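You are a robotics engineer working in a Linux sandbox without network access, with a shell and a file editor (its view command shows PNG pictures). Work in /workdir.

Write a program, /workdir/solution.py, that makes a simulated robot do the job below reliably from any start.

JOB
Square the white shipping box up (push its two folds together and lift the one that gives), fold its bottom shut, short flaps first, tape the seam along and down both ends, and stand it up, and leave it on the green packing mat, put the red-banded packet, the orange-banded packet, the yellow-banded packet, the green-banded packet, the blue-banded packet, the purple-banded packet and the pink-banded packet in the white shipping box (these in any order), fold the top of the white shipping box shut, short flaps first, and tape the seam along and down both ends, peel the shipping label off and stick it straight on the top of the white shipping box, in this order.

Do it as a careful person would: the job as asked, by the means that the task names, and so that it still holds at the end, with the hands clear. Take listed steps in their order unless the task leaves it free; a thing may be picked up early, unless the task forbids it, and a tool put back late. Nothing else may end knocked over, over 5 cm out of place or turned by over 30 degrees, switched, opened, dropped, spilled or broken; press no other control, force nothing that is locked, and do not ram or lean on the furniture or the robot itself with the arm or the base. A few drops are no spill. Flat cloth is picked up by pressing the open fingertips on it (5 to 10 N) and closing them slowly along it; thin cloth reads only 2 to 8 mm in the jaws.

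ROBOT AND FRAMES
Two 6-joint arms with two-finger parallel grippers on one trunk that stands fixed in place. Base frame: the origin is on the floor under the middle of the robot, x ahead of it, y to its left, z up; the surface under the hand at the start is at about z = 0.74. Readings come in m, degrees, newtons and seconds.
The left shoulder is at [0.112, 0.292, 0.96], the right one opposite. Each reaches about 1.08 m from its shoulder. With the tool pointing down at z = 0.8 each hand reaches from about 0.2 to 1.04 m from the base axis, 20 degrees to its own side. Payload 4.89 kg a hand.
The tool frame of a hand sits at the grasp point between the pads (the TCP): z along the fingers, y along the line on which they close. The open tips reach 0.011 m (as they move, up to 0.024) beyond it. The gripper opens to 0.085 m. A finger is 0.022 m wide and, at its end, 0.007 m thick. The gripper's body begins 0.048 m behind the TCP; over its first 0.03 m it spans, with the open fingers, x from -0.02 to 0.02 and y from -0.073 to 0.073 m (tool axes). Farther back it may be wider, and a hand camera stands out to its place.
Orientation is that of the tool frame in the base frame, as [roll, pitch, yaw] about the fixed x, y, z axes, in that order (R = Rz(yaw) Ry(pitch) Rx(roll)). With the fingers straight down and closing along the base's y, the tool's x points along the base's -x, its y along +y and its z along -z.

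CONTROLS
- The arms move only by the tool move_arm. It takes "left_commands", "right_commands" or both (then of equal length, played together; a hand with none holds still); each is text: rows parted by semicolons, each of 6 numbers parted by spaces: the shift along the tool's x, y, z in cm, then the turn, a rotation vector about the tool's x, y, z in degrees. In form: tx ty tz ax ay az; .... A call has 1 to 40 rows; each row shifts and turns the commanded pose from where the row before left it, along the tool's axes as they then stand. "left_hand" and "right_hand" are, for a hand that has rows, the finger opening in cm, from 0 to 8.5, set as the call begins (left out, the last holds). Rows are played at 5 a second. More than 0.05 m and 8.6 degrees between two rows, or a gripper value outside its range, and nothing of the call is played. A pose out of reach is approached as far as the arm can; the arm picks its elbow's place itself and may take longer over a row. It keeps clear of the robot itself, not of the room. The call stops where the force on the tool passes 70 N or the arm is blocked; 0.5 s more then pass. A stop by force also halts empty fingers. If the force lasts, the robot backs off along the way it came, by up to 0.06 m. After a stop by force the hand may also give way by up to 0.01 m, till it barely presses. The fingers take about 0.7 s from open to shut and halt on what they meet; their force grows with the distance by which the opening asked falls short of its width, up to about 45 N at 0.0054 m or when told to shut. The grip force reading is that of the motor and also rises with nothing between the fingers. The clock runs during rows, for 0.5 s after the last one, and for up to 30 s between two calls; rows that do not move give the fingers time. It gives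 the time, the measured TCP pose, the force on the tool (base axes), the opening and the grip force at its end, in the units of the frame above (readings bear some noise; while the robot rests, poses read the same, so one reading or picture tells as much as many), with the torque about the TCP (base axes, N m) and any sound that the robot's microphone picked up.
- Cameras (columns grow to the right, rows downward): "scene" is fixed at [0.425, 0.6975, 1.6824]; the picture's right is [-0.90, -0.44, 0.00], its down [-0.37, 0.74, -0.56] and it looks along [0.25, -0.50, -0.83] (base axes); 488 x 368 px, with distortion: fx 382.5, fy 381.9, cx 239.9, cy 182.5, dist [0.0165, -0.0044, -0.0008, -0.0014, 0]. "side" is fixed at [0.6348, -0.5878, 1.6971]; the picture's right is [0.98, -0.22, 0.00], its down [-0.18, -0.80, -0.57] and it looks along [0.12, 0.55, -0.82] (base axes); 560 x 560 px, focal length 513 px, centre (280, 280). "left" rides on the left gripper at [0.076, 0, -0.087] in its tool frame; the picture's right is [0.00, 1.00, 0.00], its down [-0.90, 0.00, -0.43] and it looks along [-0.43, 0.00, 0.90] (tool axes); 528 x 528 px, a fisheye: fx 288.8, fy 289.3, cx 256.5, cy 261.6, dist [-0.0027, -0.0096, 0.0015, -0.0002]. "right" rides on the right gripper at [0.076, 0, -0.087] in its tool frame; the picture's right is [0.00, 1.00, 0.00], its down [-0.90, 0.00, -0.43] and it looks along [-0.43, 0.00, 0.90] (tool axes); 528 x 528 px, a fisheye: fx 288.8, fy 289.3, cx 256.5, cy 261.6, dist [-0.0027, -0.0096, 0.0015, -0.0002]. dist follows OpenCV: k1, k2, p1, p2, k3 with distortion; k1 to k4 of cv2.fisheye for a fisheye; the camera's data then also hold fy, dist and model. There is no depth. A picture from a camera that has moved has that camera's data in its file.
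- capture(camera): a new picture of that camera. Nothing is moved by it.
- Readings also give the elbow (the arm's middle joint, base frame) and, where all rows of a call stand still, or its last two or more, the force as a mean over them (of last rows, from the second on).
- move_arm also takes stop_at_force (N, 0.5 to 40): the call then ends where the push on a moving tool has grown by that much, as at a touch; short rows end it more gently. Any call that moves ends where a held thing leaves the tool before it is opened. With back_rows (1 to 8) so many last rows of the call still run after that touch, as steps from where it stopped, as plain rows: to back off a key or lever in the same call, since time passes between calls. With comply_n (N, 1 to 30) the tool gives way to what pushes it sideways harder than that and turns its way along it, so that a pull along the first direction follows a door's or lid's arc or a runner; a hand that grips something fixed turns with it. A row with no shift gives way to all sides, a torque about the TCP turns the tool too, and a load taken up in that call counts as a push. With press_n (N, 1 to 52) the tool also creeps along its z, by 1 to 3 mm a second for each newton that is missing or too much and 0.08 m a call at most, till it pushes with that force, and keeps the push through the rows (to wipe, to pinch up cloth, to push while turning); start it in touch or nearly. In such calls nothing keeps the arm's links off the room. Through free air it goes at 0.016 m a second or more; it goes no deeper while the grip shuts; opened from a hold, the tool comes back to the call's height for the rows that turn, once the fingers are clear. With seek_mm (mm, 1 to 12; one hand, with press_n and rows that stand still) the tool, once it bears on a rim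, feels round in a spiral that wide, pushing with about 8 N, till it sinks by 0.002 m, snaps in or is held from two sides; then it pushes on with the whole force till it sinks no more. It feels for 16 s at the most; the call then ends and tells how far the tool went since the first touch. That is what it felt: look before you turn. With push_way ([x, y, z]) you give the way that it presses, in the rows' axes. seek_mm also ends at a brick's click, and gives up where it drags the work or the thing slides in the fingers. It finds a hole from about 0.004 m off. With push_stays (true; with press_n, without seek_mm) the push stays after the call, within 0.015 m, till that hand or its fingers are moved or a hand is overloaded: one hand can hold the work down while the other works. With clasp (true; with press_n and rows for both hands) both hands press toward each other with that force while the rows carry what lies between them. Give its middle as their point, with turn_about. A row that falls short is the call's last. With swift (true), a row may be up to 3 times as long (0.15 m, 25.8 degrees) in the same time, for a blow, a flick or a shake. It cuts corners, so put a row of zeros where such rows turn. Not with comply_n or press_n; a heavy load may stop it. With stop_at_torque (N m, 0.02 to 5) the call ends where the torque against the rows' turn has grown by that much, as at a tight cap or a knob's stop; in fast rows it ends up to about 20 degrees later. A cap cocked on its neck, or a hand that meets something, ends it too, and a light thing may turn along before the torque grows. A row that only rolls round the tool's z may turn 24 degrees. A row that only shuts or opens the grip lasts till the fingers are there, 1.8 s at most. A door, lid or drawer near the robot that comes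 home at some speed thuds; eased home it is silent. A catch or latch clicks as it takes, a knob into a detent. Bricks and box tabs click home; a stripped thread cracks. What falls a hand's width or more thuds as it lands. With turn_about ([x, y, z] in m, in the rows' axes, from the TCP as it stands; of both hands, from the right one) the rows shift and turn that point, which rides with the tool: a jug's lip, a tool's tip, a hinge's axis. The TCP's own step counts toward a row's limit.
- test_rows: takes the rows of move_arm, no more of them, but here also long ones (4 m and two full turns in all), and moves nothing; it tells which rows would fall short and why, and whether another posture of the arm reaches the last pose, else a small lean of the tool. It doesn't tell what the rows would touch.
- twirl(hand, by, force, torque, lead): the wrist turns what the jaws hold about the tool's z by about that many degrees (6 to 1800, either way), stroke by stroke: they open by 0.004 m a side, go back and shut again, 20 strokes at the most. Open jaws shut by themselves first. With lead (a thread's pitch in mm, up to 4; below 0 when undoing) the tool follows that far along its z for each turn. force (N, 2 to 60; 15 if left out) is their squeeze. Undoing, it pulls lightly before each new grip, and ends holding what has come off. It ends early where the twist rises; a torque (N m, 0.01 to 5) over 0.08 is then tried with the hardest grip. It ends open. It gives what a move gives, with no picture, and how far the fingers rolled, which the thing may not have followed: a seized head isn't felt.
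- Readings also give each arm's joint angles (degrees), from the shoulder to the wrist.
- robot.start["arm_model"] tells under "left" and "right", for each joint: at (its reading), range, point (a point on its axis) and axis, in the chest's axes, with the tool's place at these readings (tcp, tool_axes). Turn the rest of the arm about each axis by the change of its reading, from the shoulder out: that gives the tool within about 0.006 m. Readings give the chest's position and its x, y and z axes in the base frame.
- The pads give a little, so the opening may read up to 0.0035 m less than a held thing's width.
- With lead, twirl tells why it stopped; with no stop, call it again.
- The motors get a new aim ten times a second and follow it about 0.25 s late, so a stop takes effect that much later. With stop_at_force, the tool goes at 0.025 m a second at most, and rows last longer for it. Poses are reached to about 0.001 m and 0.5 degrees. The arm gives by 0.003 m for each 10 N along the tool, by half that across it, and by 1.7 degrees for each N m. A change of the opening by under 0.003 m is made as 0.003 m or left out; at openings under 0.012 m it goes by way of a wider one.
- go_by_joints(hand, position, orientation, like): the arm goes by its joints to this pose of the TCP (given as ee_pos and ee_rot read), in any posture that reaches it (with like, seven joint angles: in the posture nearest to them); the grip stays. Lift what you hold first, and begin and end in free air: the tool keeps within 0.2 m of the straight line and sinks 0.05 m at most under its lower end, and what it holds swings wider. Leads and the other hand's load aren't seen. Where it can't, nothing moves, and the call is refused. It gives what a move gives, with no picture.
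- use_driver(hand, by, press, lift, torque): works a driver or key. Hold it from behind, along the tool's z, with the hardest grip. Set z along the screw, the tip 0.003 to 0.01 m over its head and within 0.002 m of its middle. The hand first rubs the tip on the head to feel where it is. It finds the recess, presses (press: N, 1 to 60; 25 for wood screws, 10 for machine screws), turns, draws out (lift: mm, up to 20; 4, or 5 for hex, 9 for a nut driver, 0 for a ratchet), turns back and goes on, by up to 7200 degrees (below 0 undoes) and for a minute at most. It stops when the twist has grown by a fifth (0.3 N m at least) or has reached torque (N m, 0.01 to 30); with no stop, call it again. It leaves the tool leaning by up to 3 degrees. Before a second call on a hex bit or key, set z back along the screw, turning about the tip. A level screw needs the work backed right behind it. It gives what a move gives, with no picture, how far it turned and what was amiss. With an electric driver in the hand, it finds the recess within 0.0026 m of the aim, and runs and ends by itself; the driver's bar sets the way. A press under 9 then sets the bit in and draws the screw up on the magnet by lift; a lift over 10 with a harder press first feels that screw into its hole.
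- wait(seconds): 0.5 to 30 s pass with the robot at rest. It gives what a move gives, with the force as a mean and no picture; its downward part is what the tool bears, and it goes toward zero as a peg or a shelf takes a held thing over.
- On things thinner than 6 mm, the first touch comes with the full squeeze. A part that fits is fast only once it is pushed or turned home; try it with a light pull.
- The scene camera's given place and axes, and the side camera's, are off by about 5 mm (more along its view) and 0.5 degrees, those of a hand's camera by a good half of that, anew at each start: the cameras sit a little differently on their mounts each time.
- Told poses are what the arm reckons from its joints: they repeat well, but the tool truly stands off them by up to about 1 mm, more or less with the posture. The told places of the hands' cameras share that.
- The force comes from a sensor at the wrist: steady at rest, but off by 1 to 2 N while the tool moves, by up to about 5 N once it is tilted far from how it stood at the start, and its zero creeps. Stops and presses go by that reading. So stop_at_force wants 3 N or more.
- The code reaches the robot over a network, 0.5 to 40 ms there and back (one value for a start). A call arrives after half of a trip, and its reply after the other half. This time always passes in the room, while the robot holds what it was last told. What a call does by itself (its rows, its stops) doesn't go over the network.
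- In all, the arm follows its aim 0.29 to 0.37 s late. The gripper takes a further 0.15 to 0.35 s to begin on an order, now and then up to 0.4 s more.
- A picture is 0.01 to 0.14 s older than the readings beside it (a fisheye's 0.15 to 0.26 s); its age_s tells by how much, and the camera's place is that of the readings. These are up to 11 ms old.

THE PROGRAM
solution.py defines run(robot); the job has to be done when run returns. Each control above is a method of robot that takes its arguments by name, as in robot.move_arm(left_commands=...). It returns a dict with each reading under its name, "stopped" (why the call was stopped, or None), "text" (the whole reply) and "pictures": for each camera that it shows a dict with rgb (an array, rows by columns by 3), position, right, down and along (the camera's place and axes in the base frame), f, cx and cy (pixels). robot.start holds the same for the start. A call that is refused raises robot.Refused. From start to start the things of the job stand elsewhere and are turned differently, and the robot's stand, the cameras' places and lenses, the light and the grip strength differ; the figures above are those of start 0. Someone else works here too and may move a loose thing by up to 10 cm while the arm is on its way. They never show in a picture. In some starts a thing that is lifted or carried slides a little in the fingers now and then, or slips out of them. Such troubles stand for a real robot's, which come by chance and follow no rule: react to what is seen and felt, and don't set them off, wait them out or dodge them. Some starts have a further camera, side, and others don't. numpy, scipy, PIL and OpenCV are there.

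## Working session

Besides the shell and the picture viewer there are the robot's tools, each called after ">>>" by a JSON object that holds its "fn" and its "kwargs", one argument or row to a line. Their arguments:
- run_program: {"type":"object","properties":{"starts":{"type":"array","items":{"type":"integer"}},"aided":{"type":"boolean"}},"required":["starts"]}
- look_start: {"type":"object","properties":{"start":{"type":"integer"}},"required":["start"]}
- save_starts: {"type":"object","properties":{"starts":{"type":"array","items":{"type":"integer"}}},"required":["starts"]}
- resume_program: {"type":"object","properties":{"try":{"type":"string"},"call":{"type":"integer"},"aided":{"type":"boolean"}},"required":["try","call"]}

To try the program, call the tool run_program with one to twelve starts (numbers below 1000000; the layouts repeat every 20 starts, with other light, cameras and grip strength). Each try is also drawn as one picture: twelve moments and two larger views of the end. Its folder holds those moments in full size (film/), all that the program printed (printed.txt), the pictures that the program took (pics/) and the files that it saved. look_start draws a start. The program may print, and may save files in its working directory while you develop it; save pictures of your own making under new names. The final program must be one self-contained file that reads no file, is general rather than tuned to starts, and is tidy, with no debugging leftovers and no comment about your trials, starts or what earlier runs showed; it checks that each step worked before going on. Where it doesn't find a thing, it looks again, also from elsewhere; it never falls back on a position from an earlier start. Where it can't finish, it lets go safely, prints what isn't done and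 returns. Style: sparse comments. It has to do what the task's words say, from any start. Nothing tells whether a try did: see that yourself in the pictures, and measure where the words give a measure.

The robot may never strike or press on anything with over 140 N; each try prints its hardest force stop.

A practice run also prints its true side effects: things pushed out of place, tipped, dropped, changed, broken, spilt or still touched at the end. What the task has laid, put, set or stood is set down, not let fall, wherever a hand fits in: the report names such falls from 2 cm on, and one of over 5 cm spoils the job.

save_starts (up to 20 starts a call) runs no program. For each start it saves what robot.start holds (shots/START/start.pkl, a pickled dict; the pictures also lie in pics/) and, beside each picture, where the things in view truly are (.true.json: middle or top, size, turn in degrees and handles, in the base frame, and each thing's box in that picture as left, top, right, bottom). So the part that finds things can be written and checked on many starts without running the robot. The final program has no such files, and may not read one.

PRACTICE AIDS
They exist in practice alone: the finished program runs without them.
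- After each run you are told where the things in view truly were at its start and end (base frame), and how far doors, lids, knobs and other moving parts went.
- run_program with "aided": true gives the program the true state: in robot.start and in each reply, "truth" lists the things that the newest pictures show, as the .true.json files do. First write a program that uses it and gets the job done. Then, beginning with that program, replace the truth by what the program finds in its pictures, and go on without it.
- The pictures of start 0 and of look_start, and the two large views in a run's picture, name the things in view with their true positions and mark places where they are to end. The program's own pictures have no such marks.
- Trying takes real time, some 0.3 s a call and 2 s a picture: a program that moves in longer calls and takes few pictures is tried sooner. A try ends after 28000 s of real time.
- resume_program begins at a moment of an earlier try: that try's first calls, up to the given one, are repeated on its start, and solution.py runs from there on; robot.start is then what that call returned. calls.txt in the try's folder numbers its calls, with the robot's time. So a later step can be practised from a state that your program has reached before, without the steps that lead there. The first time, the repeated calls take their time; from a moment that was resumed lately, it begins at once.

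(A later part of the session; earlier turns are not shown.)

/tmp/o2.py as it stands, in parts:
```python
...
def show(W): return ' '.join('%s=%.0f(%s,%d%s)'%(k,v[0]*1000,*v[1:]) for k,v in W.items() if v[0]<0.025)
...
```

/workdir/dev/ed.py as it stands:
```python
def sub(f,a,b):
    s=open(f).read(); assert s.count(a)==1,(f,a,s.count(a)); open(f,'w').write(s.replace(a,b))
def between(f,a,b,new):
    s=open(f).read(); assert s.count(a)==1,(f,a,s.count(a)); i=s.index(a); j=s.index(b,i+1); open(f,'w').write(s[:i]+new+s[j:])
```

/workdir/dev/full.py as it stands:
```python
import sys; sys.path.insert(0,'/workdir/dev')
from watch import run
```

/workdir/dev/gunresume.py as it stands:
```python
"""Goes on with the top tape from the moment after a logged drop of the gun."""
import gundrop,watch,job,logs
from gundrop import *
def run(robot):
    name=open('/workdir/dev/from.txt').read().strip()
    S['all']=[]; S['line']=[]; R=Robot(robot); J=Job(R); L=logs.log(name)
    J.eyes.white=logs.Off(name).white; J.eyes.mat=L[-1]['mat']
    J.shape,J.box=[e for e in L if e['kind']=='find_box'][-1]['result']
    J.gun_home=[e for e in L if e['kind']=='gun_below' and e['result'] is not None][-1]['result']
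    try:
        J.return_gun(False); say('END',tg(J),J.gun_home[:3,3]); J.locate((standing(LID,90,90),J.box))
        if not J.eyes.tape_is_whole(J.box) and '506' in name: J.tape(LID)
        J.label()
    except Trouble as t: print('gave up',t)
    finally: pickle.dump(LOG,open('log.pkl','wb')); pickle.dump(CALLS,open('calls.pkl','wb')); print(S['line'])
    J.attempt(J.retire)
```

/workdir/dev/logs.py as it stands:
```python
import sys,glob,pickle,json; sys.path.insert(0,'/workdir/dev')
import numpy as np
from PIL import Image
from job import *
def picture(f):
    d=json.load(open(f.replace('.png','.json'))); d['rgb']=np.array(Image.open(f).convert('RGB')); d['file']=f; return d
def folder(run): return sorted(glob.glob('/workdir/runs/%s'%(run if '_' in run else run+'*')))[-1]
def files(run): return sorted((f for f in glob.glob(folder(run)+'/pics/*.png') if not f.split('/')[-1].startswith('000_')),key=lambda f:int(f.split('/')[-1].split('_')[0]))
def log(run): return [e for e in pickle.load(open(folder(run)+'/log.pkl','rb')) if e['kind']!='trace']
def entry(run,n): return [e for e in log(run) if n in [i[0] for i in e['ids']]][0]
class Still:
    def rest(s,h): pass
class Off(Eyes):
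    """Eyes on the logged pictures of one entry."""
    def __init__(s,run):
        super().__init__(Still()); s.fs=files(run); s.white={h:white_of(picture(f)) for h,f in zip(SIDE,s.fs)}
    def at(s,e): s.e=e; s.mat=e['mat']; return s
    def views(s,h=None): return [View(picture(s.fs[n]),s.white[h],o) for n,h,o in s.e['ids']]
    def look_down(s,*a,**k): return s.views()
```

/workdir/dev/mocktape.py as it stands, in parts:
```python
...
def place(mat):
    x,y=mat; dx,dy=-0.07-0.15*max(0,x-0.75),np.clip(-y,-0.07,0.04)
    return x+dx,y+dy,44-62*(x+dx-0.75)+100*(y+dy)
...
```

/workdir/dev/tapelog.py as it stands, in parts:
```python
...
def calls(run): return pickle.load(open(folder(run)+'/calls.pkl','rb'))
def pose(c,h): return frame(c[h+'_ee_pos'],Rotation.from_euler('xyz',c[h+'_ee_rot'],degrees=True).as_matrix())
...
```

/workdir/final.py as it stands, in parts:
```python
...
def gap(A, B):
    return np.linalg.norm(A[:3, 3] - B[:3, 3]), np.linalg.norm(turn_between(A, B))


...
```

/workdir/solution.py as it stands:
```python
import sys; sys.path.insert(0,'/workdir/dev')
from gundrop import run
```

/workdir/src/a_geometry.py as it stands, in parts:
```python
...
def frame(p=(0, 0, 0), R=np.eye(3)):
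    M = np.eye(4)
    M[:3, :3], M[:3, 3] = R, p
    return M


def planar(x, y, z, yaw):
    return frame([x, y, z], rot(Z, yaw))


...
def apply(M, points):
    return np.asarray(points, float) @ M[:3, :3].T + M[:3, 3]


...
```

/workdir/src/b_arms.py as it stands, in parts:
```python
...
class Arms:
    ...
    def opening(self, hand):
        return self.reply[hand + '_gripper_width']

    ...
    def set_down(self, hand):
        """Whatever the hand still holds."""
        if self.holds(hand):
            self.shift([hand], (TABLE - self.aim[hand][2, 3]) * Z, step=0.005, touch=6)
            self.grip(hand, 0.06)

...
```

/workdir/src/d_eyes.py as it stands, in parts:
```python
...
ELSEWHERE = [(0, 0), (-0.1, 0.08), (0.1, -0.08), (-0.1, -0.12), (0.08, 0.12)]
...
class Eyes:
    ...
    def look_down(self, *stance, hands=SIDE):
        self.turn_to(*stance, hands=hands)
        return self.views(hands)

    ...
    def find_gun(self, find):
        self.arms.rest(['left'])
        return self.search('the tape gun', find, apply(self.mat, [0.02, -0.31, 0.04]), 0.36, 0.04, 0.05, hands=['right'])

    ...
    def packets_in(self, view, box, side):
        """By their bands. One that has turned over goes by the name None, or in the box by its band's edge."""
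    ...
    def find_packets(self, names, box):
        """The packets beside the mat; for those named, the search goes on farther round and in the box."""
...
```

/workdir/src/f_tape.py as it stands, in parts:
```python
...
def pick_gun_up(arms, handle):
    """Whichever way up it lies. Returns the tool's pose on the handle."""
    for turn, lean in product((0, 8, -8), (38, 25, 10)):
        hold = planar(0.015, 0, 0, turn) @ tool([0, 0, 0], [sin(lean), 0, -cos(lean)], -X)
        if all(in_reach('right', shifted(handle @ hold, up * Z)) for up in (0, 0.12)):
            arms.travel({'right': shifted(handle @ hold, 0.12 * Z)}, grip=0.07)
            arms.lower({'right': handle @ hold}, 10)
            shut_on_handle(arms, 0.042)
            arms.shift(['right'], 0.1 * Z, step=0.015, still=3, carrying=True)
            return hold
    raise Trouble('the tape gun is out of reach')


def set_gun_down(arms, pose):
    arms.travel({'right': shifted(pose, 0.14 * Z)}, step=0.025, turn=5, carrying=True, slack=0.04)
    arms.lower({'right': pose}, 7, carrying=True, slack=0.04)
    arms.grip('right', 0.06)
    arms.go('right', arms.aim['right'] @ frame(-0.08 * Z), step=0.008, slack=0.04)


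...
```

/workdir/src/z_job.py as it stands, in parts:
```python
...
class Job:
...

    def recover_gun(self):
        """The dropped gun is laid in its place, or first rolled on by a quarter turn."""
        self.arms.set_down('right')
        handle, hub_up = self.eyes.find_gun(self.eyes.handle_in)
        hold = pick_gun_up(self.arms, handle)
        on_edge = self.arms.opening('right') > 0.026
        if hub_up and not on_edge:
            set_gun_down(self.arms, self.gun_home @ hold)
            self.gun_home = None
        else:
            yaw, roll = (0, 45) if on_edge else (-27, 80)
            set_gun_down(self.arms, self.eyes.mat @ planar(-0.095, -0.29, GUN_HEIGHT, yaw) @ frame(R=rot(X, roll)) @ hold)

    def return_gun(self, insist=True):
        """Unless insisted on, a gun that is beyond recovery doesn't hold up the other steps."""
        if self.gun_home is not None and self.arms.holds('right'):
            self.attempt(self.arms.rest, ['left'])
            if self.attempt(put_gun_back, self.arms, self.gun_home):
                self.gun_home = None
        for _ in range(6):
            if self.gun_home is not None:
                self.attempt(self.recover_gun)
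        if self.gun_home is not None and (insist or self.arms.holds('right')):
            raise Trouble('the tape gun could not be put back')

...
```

```bash
cd /workdir
python3 - <<'E'
import sys; sys.path.insert(0,'dev')
from ed import *
sub('src/f_tape.py','product((0, 8, -8), (38, 25, 10))','product((0, 8, -8), (38, 15, 0, -20))')
between('src/z_job.py','    def recover_gun','    def return_gun','''    def recover_gun(self):
        """The dropped gun is rolled on by a quarter turn, if it needs that and the hold allows it, or laid in its place."""
        def rolled(yaw, roll):
            return self.eyes.mat @ planar(-0.095, -0.29, GUN_HEIGHT, yaw) @ frame(R=rot(X, roll))

        self.arms.set_down('right')
        handle, hub_up = self.eyes.find_gun(self.eyes.handle_in)
        hold = pick_gun_up(self.arms, handle)
        on_edge, from_behind = self.arms.opening('right') > 0.027, hold[0, 2] > 0.5
        if on_edge:
            set_gun_down(self.arms, rolled(0, 45) @ hold)
        elif from_behind and not hub_up:
            set_gun_down(self.arms, rolled(-27, 80) @ hold)
        else:
            set_gun_down(self.arms, self.gun_home @ hold)
            if hub_up:
                self.gun_home = None

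''')
E
echo 075_start506 > dev/from.txt; sed 's/from watch import run/from gunresume import run/' dev/full.py > solution.py
```

```text
(no output)
```

>>> {"fn": "resume_program", "kwargs": {
  "try": "075_start506",
  "call": 539,
  "aided": true
}}

```text
start 506: the program crashed; ended at 1427 s after 22 calls; force stops 0; side effects: pc packet2 was dropped, not set down; picture: runs/079_start506/film.png
truly, at the start (base frame, m): white shipping box middle [0.784, -0.014, 0.742], turned -73.0 degrees; green packing mat top [0.798, -0.05, 0.74], turned 90.0 degrees; red-banded packet middle [0.654, 0.363, 0.75], turned 94.0 degrees; white shipping box inside top [0.742, -0.027, 0.828], turned -73.0 degrees; orange-banded packet middle [0.691, 0.241, 0.75], turned 177.0 degrees; yellow-banded packet middle [0.849, 0.279, 0.75], turned -82.0 degrees; green-banded packet middle [0.937, 0.265, 0.75], turned 126.0 degrees; blue-banded packet middle [0.723, 0.417, 0.75], turned -90.0 degrees; purple-banded packet middle [0.831, 0.464, 0.75], turned -1.0 degrees; pink-banded packet middle [0.967, 0.389, 0.75], turned 95.0 degrees; shipping label middle [0.864, -0.536, 0.815], turned -119.0 degrees; white shipping box front bottom flap middle [0.695, -0.041, 0.742], turned to 0.0 degrees (shut 90.0, open 0.0); white shipping box left bottom flap middle [0.685, 0.003, 0.749], turned to 0.0 degrees (shut 90.0, open 0.0); white shipping box back bottom flap middle [0.743, -0.204, 0.752], turned to 0.0 degrees (shut 90.0, open 0.0); white shipping box right bottom flap middle [0.76, -0.246, 0.745], turned to -0.0 degrees (shut 90.0, open 0.0); white shipping box left wall middle [0.772, 0.029, 0.749], turned to 2.0 degrees (shut 90.0, open 0.0)
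truly, at the end (base frame, m): white shipping box middle [0.781, 0.05, 0.792], turned -45.0 degrees; green packing mat top [0.798, -0.05, 0.74], turned 90.0 degrees; red-banded packet middle [0.716, 0.063, 0.757], turned 147.0 degrees; white shipping box inside top [0.719, -0.011, 0.748], turned -45.0 degrees; orange-banded packet middle [0.812, -0.014, 0.757], turned 135.0 degrees; yellow-banded packet middle [0.669, 0.011, 0.757], turned 135.0 degrees; green-banded packet middle [0.753, -0.05, 0.758], turned 134.0 degrees; blue-banded packet middle [0.636, -0.017, 0.757], turned 135.0 degrees; purple-banded packet middle [0.71, -0.091, 0.757], turned -46.0 degrees; pink-banded packet middle [0.726, 0.002, 0.768], turned -36.0 degrees; shipping label middle [0.864, -0.536, 0.815], turned -119.0 degrees; blue tape gun middle [0.912, -0.359, 0.769], turned 1.0 degrees; label feeder middle [0.884, -0.547, 0.777], turned -119.0 degrees; white shipping box right wall middle [0.812, -0.105, 0.792], turned to 89.5 degrees (shut 90.0, open 0.0); white shipping box right top flap middle [0.782, -0.074, 0.841], turned to 87.6 degrees (shut 90.0, open 0.0); white shipping box right bottom flap middle [0.782, -0.074, 0.745], turned to 89.7 degrees (shut 90.0, open 0.0)
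truly, parts that move: white shipping box front bottom flap turns from 90 (shut) to 0 (open) degrees: 0 at the start, 0 to 90.4 on the way, 90 at the end; white shipping box left bottom flap turns from 90 (shut) to 0 (open) degrees: 0 at the start, 0 to 151.2 on the way, 89.7 at the end; white shipping box back bottom flap turns from 90 (shut) to 0 (open) degrees: 0 at the start, 0 to 90.4 on the way, 90 at the end; white shipping box right bottom flap turns from 90 (shut) to 0 (open) degrees: -0 at the start, -0 to 141.1 on the way, 89.7 at the end; white shipping box left wall turns from 90 (shut) to 0 (open) degrees: 2 at the start, 2 to 93.3 on the way, 89.5 at the end; white shipping box back wall turns from 90 (shut) to 0 (open) degrees: 178 at the start, 45.1 to 178 on the way, 90.5 at the end; white shipping box left top flap turns from 90 (shut) to 0 (open) degrees: 0 at the start, 0 to 142.9 on the way, 87.6 at the end; white shipping box right wall turns from 90 (shut) to 0 (open) degrees: 2 at the start, 2 to 134.9 on the way, 89.5 at the end
1353  lies [0.791, -0.402, 0.791] yaw-20 tilt47 hz0.776 err [-8.  1.  7.] pic 0
1370    w35 [0.79, -0.399, 0.901] yaw-20 tilt34 hz0.879
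1393  lies [0.78, -0.337, 0.769] yaw-9 tilt0 hz0.769 err [-2.  1.  0.] pic 1
1410    w22 [0.781, -0.339, 0.863] yaw-9 tilt5 hz0.871
[]
Traceback (most recent call last):
  File "/workdir/dev/gunresume.py", line 11, in run
    J.return_gun(False); say('END',tg(J),J.gun_home[:3,3]); J.locate((standing(LID,90,90),J.box))
                                         ~~~~~~~~~~^^^^^^
TypeError: 'NoneType' object is not subscriptable
```

```bash
cd /workdir && sed -i "s/say('END',tg(J),J.gun_home\[:3,3\])/say('END',tg(J))/" dev/gunresume.py && cat dev/gunresume.py solution.py dev/from.txt && tail -2 runs/075_start506/printed.txt | cut -c1-900
```

```text
"""Goes on with the top tape from the moment after a logged drop of the gun."""
import gundrop,watch,job,logs
from gundrop import *
def run(robot):
    name=open('/workdir/dev/from.txt').read().strip()
    S['all']=[]; S['line']=[]; R=Robot(robot); J=Job(R); L=logs.log(name)
    J.eyes.white=logs.Off(name).white; J.eyes.mat=L[-1]['mat']
    J.shape,J.box=[e for e in L if e['kind']=='find_box'][-1]['result']
    J.gun_home=[e for e in L if e['kind']=='gun_below' and e['result'] is not None][-1]['result']
    try:
        J.return_gun(False); say('END',tg(J)); J.locate((standing(LID,90,90),J.box))
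        if not J.eyes.tape_is_whole(J.box) and '506' in name: J.tape(LID)
        J.label()
    except Trouble as t: print('gave up',t)
    finally: pickle.dump(LOG,open('log.pkl','wb')); pickle.dump(CALLS,open('calls.pkl','wb')); print(S['line'])
    J.attempt(J.retire)
import sys; sys.path.insert(0,'/workdir/dev')
from gunresume import run
075_start506
square@0[bw=178] fold@51[bbf=50 fbf=51] tape@86[sag0; sag4] stand@176[] put@200[blu(-14,446,-88) DROP@-84; blu(25,28,-70) lean8 tilt149 w34 high10 ok; yel(99,311,-85) DROP@-85; yel(-23,51,90) lean8 high11 the fingers missed a packet; yel(-22,50,-87) lean8 the fingers missed a packet; yel(-21,51,88) LEFT IN; gre(190,291,-49) the load slipped out of the fingers; gre(-0,-31,67) ok; pin(212,422,-85) drag; pin(88,380,-76) ok] fold@492[btf=50 ftf=50] tape@526[sag-0]
grip 44 t 1418 calls 574 box[3 3 2] gun[4 3 2] hold[3 1 2] packet[2 4 4]
```

>>> {"fn": "resume_program", "kwargs": {
  "try": "075_start506",
  "call": 539,
  "aided": true
}}

```text
start 506: the program ran to its end; ended at 1857 s after 202 calls; force stops 0; side effects: pc packet2 was dropped, not set down; pc packet3 was dropped, not set down; yellow-banded packet was let fall 23 cm into its place; green-banded packet was let fall 21 cm into its place; picture: runs/080_start506/film.png
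truly, at the start (base frame, m): white shipping box middle [0.784, -0.014, 0.742], turned -73.0 degrees; green packing mat top [0.798, -0.05, 0.74], turned 90.0 degrees; red-banded packet middle [0.654, 0.363, 0.75], turned 94.0 degrees; white shipping box inside top [0.742, -0.027, 0.828], turned -73.0 degrees; orange-banded packet middle [0.691, 0.241, 0.75], turned 177.0 degrees; yellow-banded packet middle [0.849, 0.279, 0.75], turned -82.0 degrees; green-banded packet middle [0.937, 0.265, 0.75], turned 126.0 degrees; blue-banded packet middle [0.723, 0.417, 0.75], turned -90.0 degrees; purple-banded packet middle [0.831, 0.464, 0.75], turned -1.0 degrees; pink-banded packet middle [0.967, 0.389, 0.75], turned 95.0 degrees; shipping label middle [0.864, -0.536, 0.815], turned -119.0 degrees; white shipping box front bottom flap middle [0.695, -0.041, 0.742], turned to 0.0 degrees (shut 90.0, open 0.0); white shipping box left bottom flap middle [0.685, 0.003, 0.749], turned to 0.0 degrees (shut 90.0, open 0.0); white shipping box back bottom flap middle [0.743, -0.204, 0.752], turned to 0.0 degrees (shut 90.0, open 0.0); white shipping box right bottom flap middle [0.76, -0.246, 0.745], turned to -0.0 degrees (shut 90.0, open 0.0); white shipping box left wall middle [0.772, 0.029, 0.749], turned to 2.0 degrees (shut 90.0, open 0.0)
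truly, at the end (base frame, m): white shipping box middle [0.844, -0.052, 0.792], turned -89.0 degrees; shipping label middle [0.787, -0.053, 0.845], turned 0.0 degrees
truly, parts that move: white shipping box front bottom flap turns from 90 (shut) to 0 (open) degrees: 0 at the start, 0 to 90 on the way, 90 at the end; white shipping box left bottom flap turns from 90 (shut) to 0 (open) degrees: 0 at the start, 0 to 89.7 on the way, 89.7 at the end; white shipping box back bottom flap turns from 90 (shut) to 0 (open) degrees: 0 at the start, 0 to 90 on the way, 90 at the end; white shipping box right bottom flap turns from 90 (shut) to 0 (open) degrees: -0 at the start, -0 to 89.7 on the way, 89.7 at the end; white shipping box left wall turns from 90 (shut) to 0 (open) degrees: 2 at the start, 2 to 89.5 on the way, 89.5 at the end; white shipping box right top flap turns from 90 (shut) to 0 (open) degrees: 87.6 at the start, 87.6 to 90 on the way, 89.9 at the end; white shipping box back top flap turns from 90 (shut) to 0 (open) degrees: 49.9 at the start, 49.9 to 90.3 on the way, 90.1 at the end; white shipping box right wall turns from 90 (shut) to 0 (open) degrees: 89.5 at the start, 89.5 to 89.5 on the way, 89.5 at the end
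1353  lies [0.791, -0.402, 0.791] yaw-20 tilt47 hz0.776 err [-6.  9.  7.] pic 0
1370    w36 [0.79, -0.398, 0.896] yaw-15 tilt33 hz0.880
1394  lies [0.789, -0.338, 0.769] yaw-8 tilt0 hz0.769 err [-3.  1.  0.] pic 1
1410    w22 [0.788, -0.341, 0.869] yaw-8 tilt0 hz0.868
1427 END [0.91, -0.359, 0.769] yaw2 tilt0 hz0.769
1436 OTHER SHAPE btf=50 ftf=50 pic [4, 5]
1439 tape 1 ............................
1439 TAPE NOT WHOLE [6, 7]
Setback: the load slipped out of the fingers
1473   (call 43)
1483  lies [0.884, -0.377, 0.769] yaw10 tilt0 hz0.769 err [-5.  2.  0.] pic 11
1500    w22 [0.884, -0.378, 0.868] yaw10 tilt0 hz0.869
1523 OTHER SHAPE btf=50 ftf=50 pic [14, 15]
1748 label share 0.9669
1849 label on True (array([31.,  0., 52.]), np.float64(-0.5), 0, [0.845, 0.845])
['sag-0']
```

```bash
cd /workdir
cat > dev/gl.py <<'E'
import sys; sys.path.insert(0,'/workdir/dev')
from tapelog import *
run,lo,hi=sys.argv[1],int(sys.argv[2]),int(sys.argv[3])
for c in calls(run):
    if lo<=c['n']<=hi:
        P=pose(c,'right'); g=c['truth'].get('blue tape gun')
        w=[x for x in c['where'] if x not in('go','move','shift','fly','att','g','run','<lambda>')]
        print(c['n'],'%.1f'%c['clock'],'/'.join(w[-2:]),P[:3,3].round(3),'F',np.round(c['right_wrist_force'],1),'M',np.round(c['right_torque'],2),'w%.1f f%.0f'%(c['right_gripper_width']*1000,c['right_grip_force']),(c['stopped'] or '')[:40],g and ((apply(inv(P),g['centre'])*1000).round(),g['yaw'],g['tilt']))
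E
python3 dev/gl.py 080_start506 36 44; python3 dev/gl.py 080_start506 62 80 | grep -E "grip_gun|lift"; cat runs/079_start506/printed.txt | head -3; ls runs/080_start506
```

```text
37 1460.2 take_gun/grip_gun [ 0.861 -0.38   0.844] F [-0.6 -0.8  0.1] M [ 0.1  -0.08  0.07] w46.5 f0  (array([  6., -20.,  90.]), 2.0, 0)
38 1463.8 grip_gun/lower [ 0.86  -0.38   0.769] F [-0.5 -1.1  0.3] M [ 0.14 -0.04  0.08] w46.5 f0  (array([ 43., -20.,  25.]), 2.0, 0)
39 1465.7 take_gun/grip_gun [ 0.874 -0.38   0.769] F [-1.7 -1.4  0.2] M [ 0.12 -0.11  0.07] w46.5 f0  (array([ 32., -20.,  19.]), 1.0, 0)
40 1468.1 shut_on_handle/grip [ 0.874 -0.38   0.769] F [-1.1 -1.6 -0.3] M [ 0.18 -0.21  0.13] w22.0 f44  (array([ 33., -18.,  19.]), 2.0, 0)
42 1470.3 lift/lift_gun [ 0.842 -0.38   0.92 ] F [-0.3 -1.3 -0.4] M [ 0.17 -0.05  0.08] w0.0 f26 stopped in row 7 (right hand): the held  (array([-45.,  -5., 150.]), 10.0, 0)
43 1472.9 attempt/back_off [ 0.835 -0.38   1.063] F [-0.7 -1.4 -0.3] M [ 0.19 -0.12  0.07] w0.0 f26  (array([-114.,   -9.,  276.]), 10.0, 0)
44 1482.6 turn_to/travel [ 0.781 -0.356  1.035] F [-0.8  0.   0.6] M [ 0.06 -0.13  0.07] w84.9 f0  (array([-66., -65., 270.]), 10.0, 0)
67 1545.1 take_gun/grip_gun [ 0.858 -0.381  0.844] F [-0.6 -0.9 -0.1] M [ 0.11 -0.09  0.06] w46.5 f0  (array([  5., -17.,  89.]), 1.0, 0)
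68 1548.7 grip_gun/lower [ 0.858 -0.381  0.77 ] F [-0.8 -1.1  0.2] M [ 0.14 -0.1   0.08] w46.5 f0  (array([ 42., -17.,  25.]), 1.0, 0)
69 1550.5 take_gun/grip_gun [ 0.872 -0.381  0.77 ] F [-1.5 -0.6  0.5] M [ 0.1  -0.1   0.06] w46.5 f0  (array([ 32., -18.,  20.]), 1.0, 0)
72 1557.4 lift/lift_gun [ 0.681 -0.382  1.101] F [-0.9 -1.7 -4.9] M [0.03 0.08 0.16] w22.0 f44  (array([ 31., -17.,  20.]), 15.0, 18)
1353  lies [0.791, -0.402, 0.791] yaw-20 tilt47 hz0.776 err [-8.  1.  7.] pic 0
1370    w35 [0.79, -0.399, 0.901] yaw-20 tilt34 hz0.879
1393  lies [0.78, -0.337, 0.769] yaw-9 tilt0 hz0.769 err [-2.  1.  0.] pic 1
calls.pkl
calls.txt
film
film.png
log.pkl
pics
printed.txt
solution.py
```

```bash
cd /workdir && python3 - <<'E'
import sys; sys.path.insert(0,'dev')
from ed import *
between('src/d_eyes.py','    def find_packets','    def packet_below','''    def find_packets(self, names, box):
        """The packets beside the mat; for those named, the search goes on farther round and at last in the box.
        An overturned packet outside the box stands for one whose band doesn't show."""
        looks = [(1, apply(self.mat, [0.03 + x, 0.37 + y, 0]), 0.44, 0.02, 0.06)
                 for x, y in ELSEWHERE + [(0.1, -0.3), (-0.22, -0.3)]]
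        looks += [(-1, box[:3, 3], 0.33, 0.02 + y / 2, x / 2) for x, y in ELSEWHERE]
        found, overturned = {}, []
        for side, *stance in looks:
            overturned = [pose for pose in overturned if all(gap(pose, other)[0] > 0.03 for other in found.values())]
            if side < 0 and overturned:
                return {**found, min(names - set(found)): overturned[0]}
            view, = self.look_down(*stance, hands=['left'])
            for name, pose in self.packets_in(view, box, side).items():
                if name is None:
                    overturned.append(pose)
                elif side > 0 or name in names:
                    found.setdefault(name, pose)
            if names <= set(found):
                break
        return found

''')
E
cat dev/build.py; python3 dev/build.py; cat > dev/lint.py <<'E'
import ast,re,collections,builtins
s=open('/workdir/final.py').read(); t=ast.parse(s)
words=collections.Counter(re.findall(r'[A-Za-z_]\w*',s))
defs=[n.name for n in ast.walk(t) if isinstance(n,(ast.FunctionDef,ast.ClassDef))]+[n.id for n in ast.walk(t) if isinstance(n,ast.Name) and isinstance(n.ctx,ast.Store)]+[a.arg for n in ast.walk(t) if isinstance(n,ast.arguments) for a in n.args+n.kwonlyargs+[x for x in (n.vararg,n.kwarg) if x]]
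defs+=[a.asname or a.name for n in ast.walk(t) if isinstance(n,(ast.Import,ast.ImportFrom)) for a in n.names]+[n.name for n in ast.walk(t) if isinstance(n,ast.ExceptHandler) and n.name]
print('once:',sorted({d for d in defs if words[d]==1}))
print('undefined:',sorted({n.id for n in ast.walk(t) if isinstance(n,ast.Name) and n.id not in defs and not hasattr(builtins,n.id)}))
for f in ast.walk(t):
    if isinstance(f,ast.FunctionDef):
        st={n.id for n in ast.walk(f) if isinstance(n,ast.Name) and isinstance(n.ctx,ast.Store)}|{a.arg for a in f.args.args}
        ld={n.id for n in ast.walk(f) if isinstance(n,ast.Name) and isinstance(n.ctx,ast.Load)}
        if st-ld-{'_'}: print('unused in',f.name,st-ld-{'_'})
print('lines',s.count('\n'),'longest',max(map(len,s.split('\n'))),'trace' in s,'open(' in s)
E
python3 dev/lint.py; cat dev/pktest.py | head -40
```

```text
import glob,re,ast
HEAD='''"""Squares a flat shipping box, folds and tapes its bottom, packs it, folds and tapes its top, and labels it.

Things are found with the hand cameras, and every step is checked before the next begins.
Lengths are in metres and angles in degrees; poses are 4 x 4 matrices in the base frame.
"""
'''
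text=''.join(open(f).read() for f in sorted(glob.glob('/workdir/src/*.py')))
text=''.join(l for l in text.splitlines(True) if not l.lstrip().startswith('trace('))
assert 'trace' not in text
ast.parse(text)
open('/workdir/final.py','w').write(HEAD+text)
print(len(text.splitlines()),'lines; longest',max(map(len,text.splitlines())))
1511 lines; longest 130
once: ['run']
undefined: []
lines 1516 longest 130 False False
import sys,time; sys.path.insert(0,'/workdir/dev')
from pk import *
from multiprocessing import Pool
import job; job.BANDLOG=1; BL=[]; job.trace=lambda *a: BL.append(a)
def work(run):
    out=[]; seen=set()
    for l in looks(run):
        key=(l['kind'],l['k'],tuple((n,tuple(np.round(t['centre'],2))) for n,t in sorted(l['truth'].items())),l['n'] if l['kind']=='packet_below' else 0)
        if key in seen: continue
        seen.add(key)
        v=l['view'](); e=l['eyes']; e.mat=l['mat']; box=l['box']
        if l['kind']=='find_packets': side=-1 if l['k']==(1 if '073' in run else 7) else 1
        else:
            t=l['truth'].get(l['names']); side=1 if t is None else np.sign(beyond_walls(box,np.array(t['centre'])))
        BL.clear(); t0=time.process_time(); r=e.packets_in(v,box,side); dt=time.process_time()-t0
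        out.append(dict(run=run[-3:],n=l['n'],kind=l['kind'],k=l['k'],side=side,r=r,truth=l['truth'],box=box,mat=l['mat'],dt=dt,bands=list(BL)))
    return out
if __name__=='__main__':
    cv2.setNumThreads(0)
    R=sum(Pool(8).map(work,sys.argv[1:] or RUNS),[]); pickle.dump(R,open('/tmp/pk.pkl','wb'))
    print(len(R),'looks, time',np.percentile([r['dt'] for r in R],[50,100]).round(2))
    errs={1:[],-1:[]}; got={}
    for r in R:
        for n,t in r['truth'].items():
            if t['tilt']>60 and t['centre'][2]>.7 and r['kind']=='find_packets': got.setdefault((r['run'],n,tuple((apply(inv(r['box']),t['centre'])[:2]*20).round()*50),t['tilt']),set())
        for n,p in r['r'].items():
            if n is None:
                m,t=min(r['truth'].items(),key=lambda kt:np.linalg.norm(kt[1]['centre'][:2]-p[:2,3]),default=(None,None))
            else: m,t=n,r['truth'].get(n)
            d=99 if t is None else np.linalg.norm(t['centre'][:2]-p[:2,3])
            if d>.033 or (n is None and t['tilt']<60): print('FALSE' if d>.033 else 'upright',r['run'],r['n'],r['kind'][:4],r['k'],n,m,round(d*1000),(apply(inv(r['mat']),p[:3,3])[:2]*1000).round())
            elif n is None:
                T=planar(*t['centre'],t['yaw']); errs[r['side']].append([*apply(inv(T),p[:3,3])[:2]*1000,wrap(yaw_of(p)-t['yaw'],180)])
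            if d<=.033 and t['tilt']>60 and r['kind']=='find_packets': got[(r['run'],m,tuple((apply(inv(r['box']),t['centre'])[:2]*20).round()*50),t['tilt'])].add(r['k'] if n is None else 'b%d'%r['k'])
    for s in errs: print(s,len(errs[s]),len(errs[s]) and np.percentile(np.abs(errs[s]),[50,90,100],axis=0).round(1).tolist())
    for k,v in got.items(): print(k[0],k[1],[int(x) for x in k[2]],k[3],v or 'NEVER')
```

```bash
cd /workdir && cp final.py solution.py && cp final.py dev/build081.py && cp -r src dev/src081 && md5sum solution.py
```

```text
1a7a83f09af3b1fa628b51a1bce4df1b  solution.py
```

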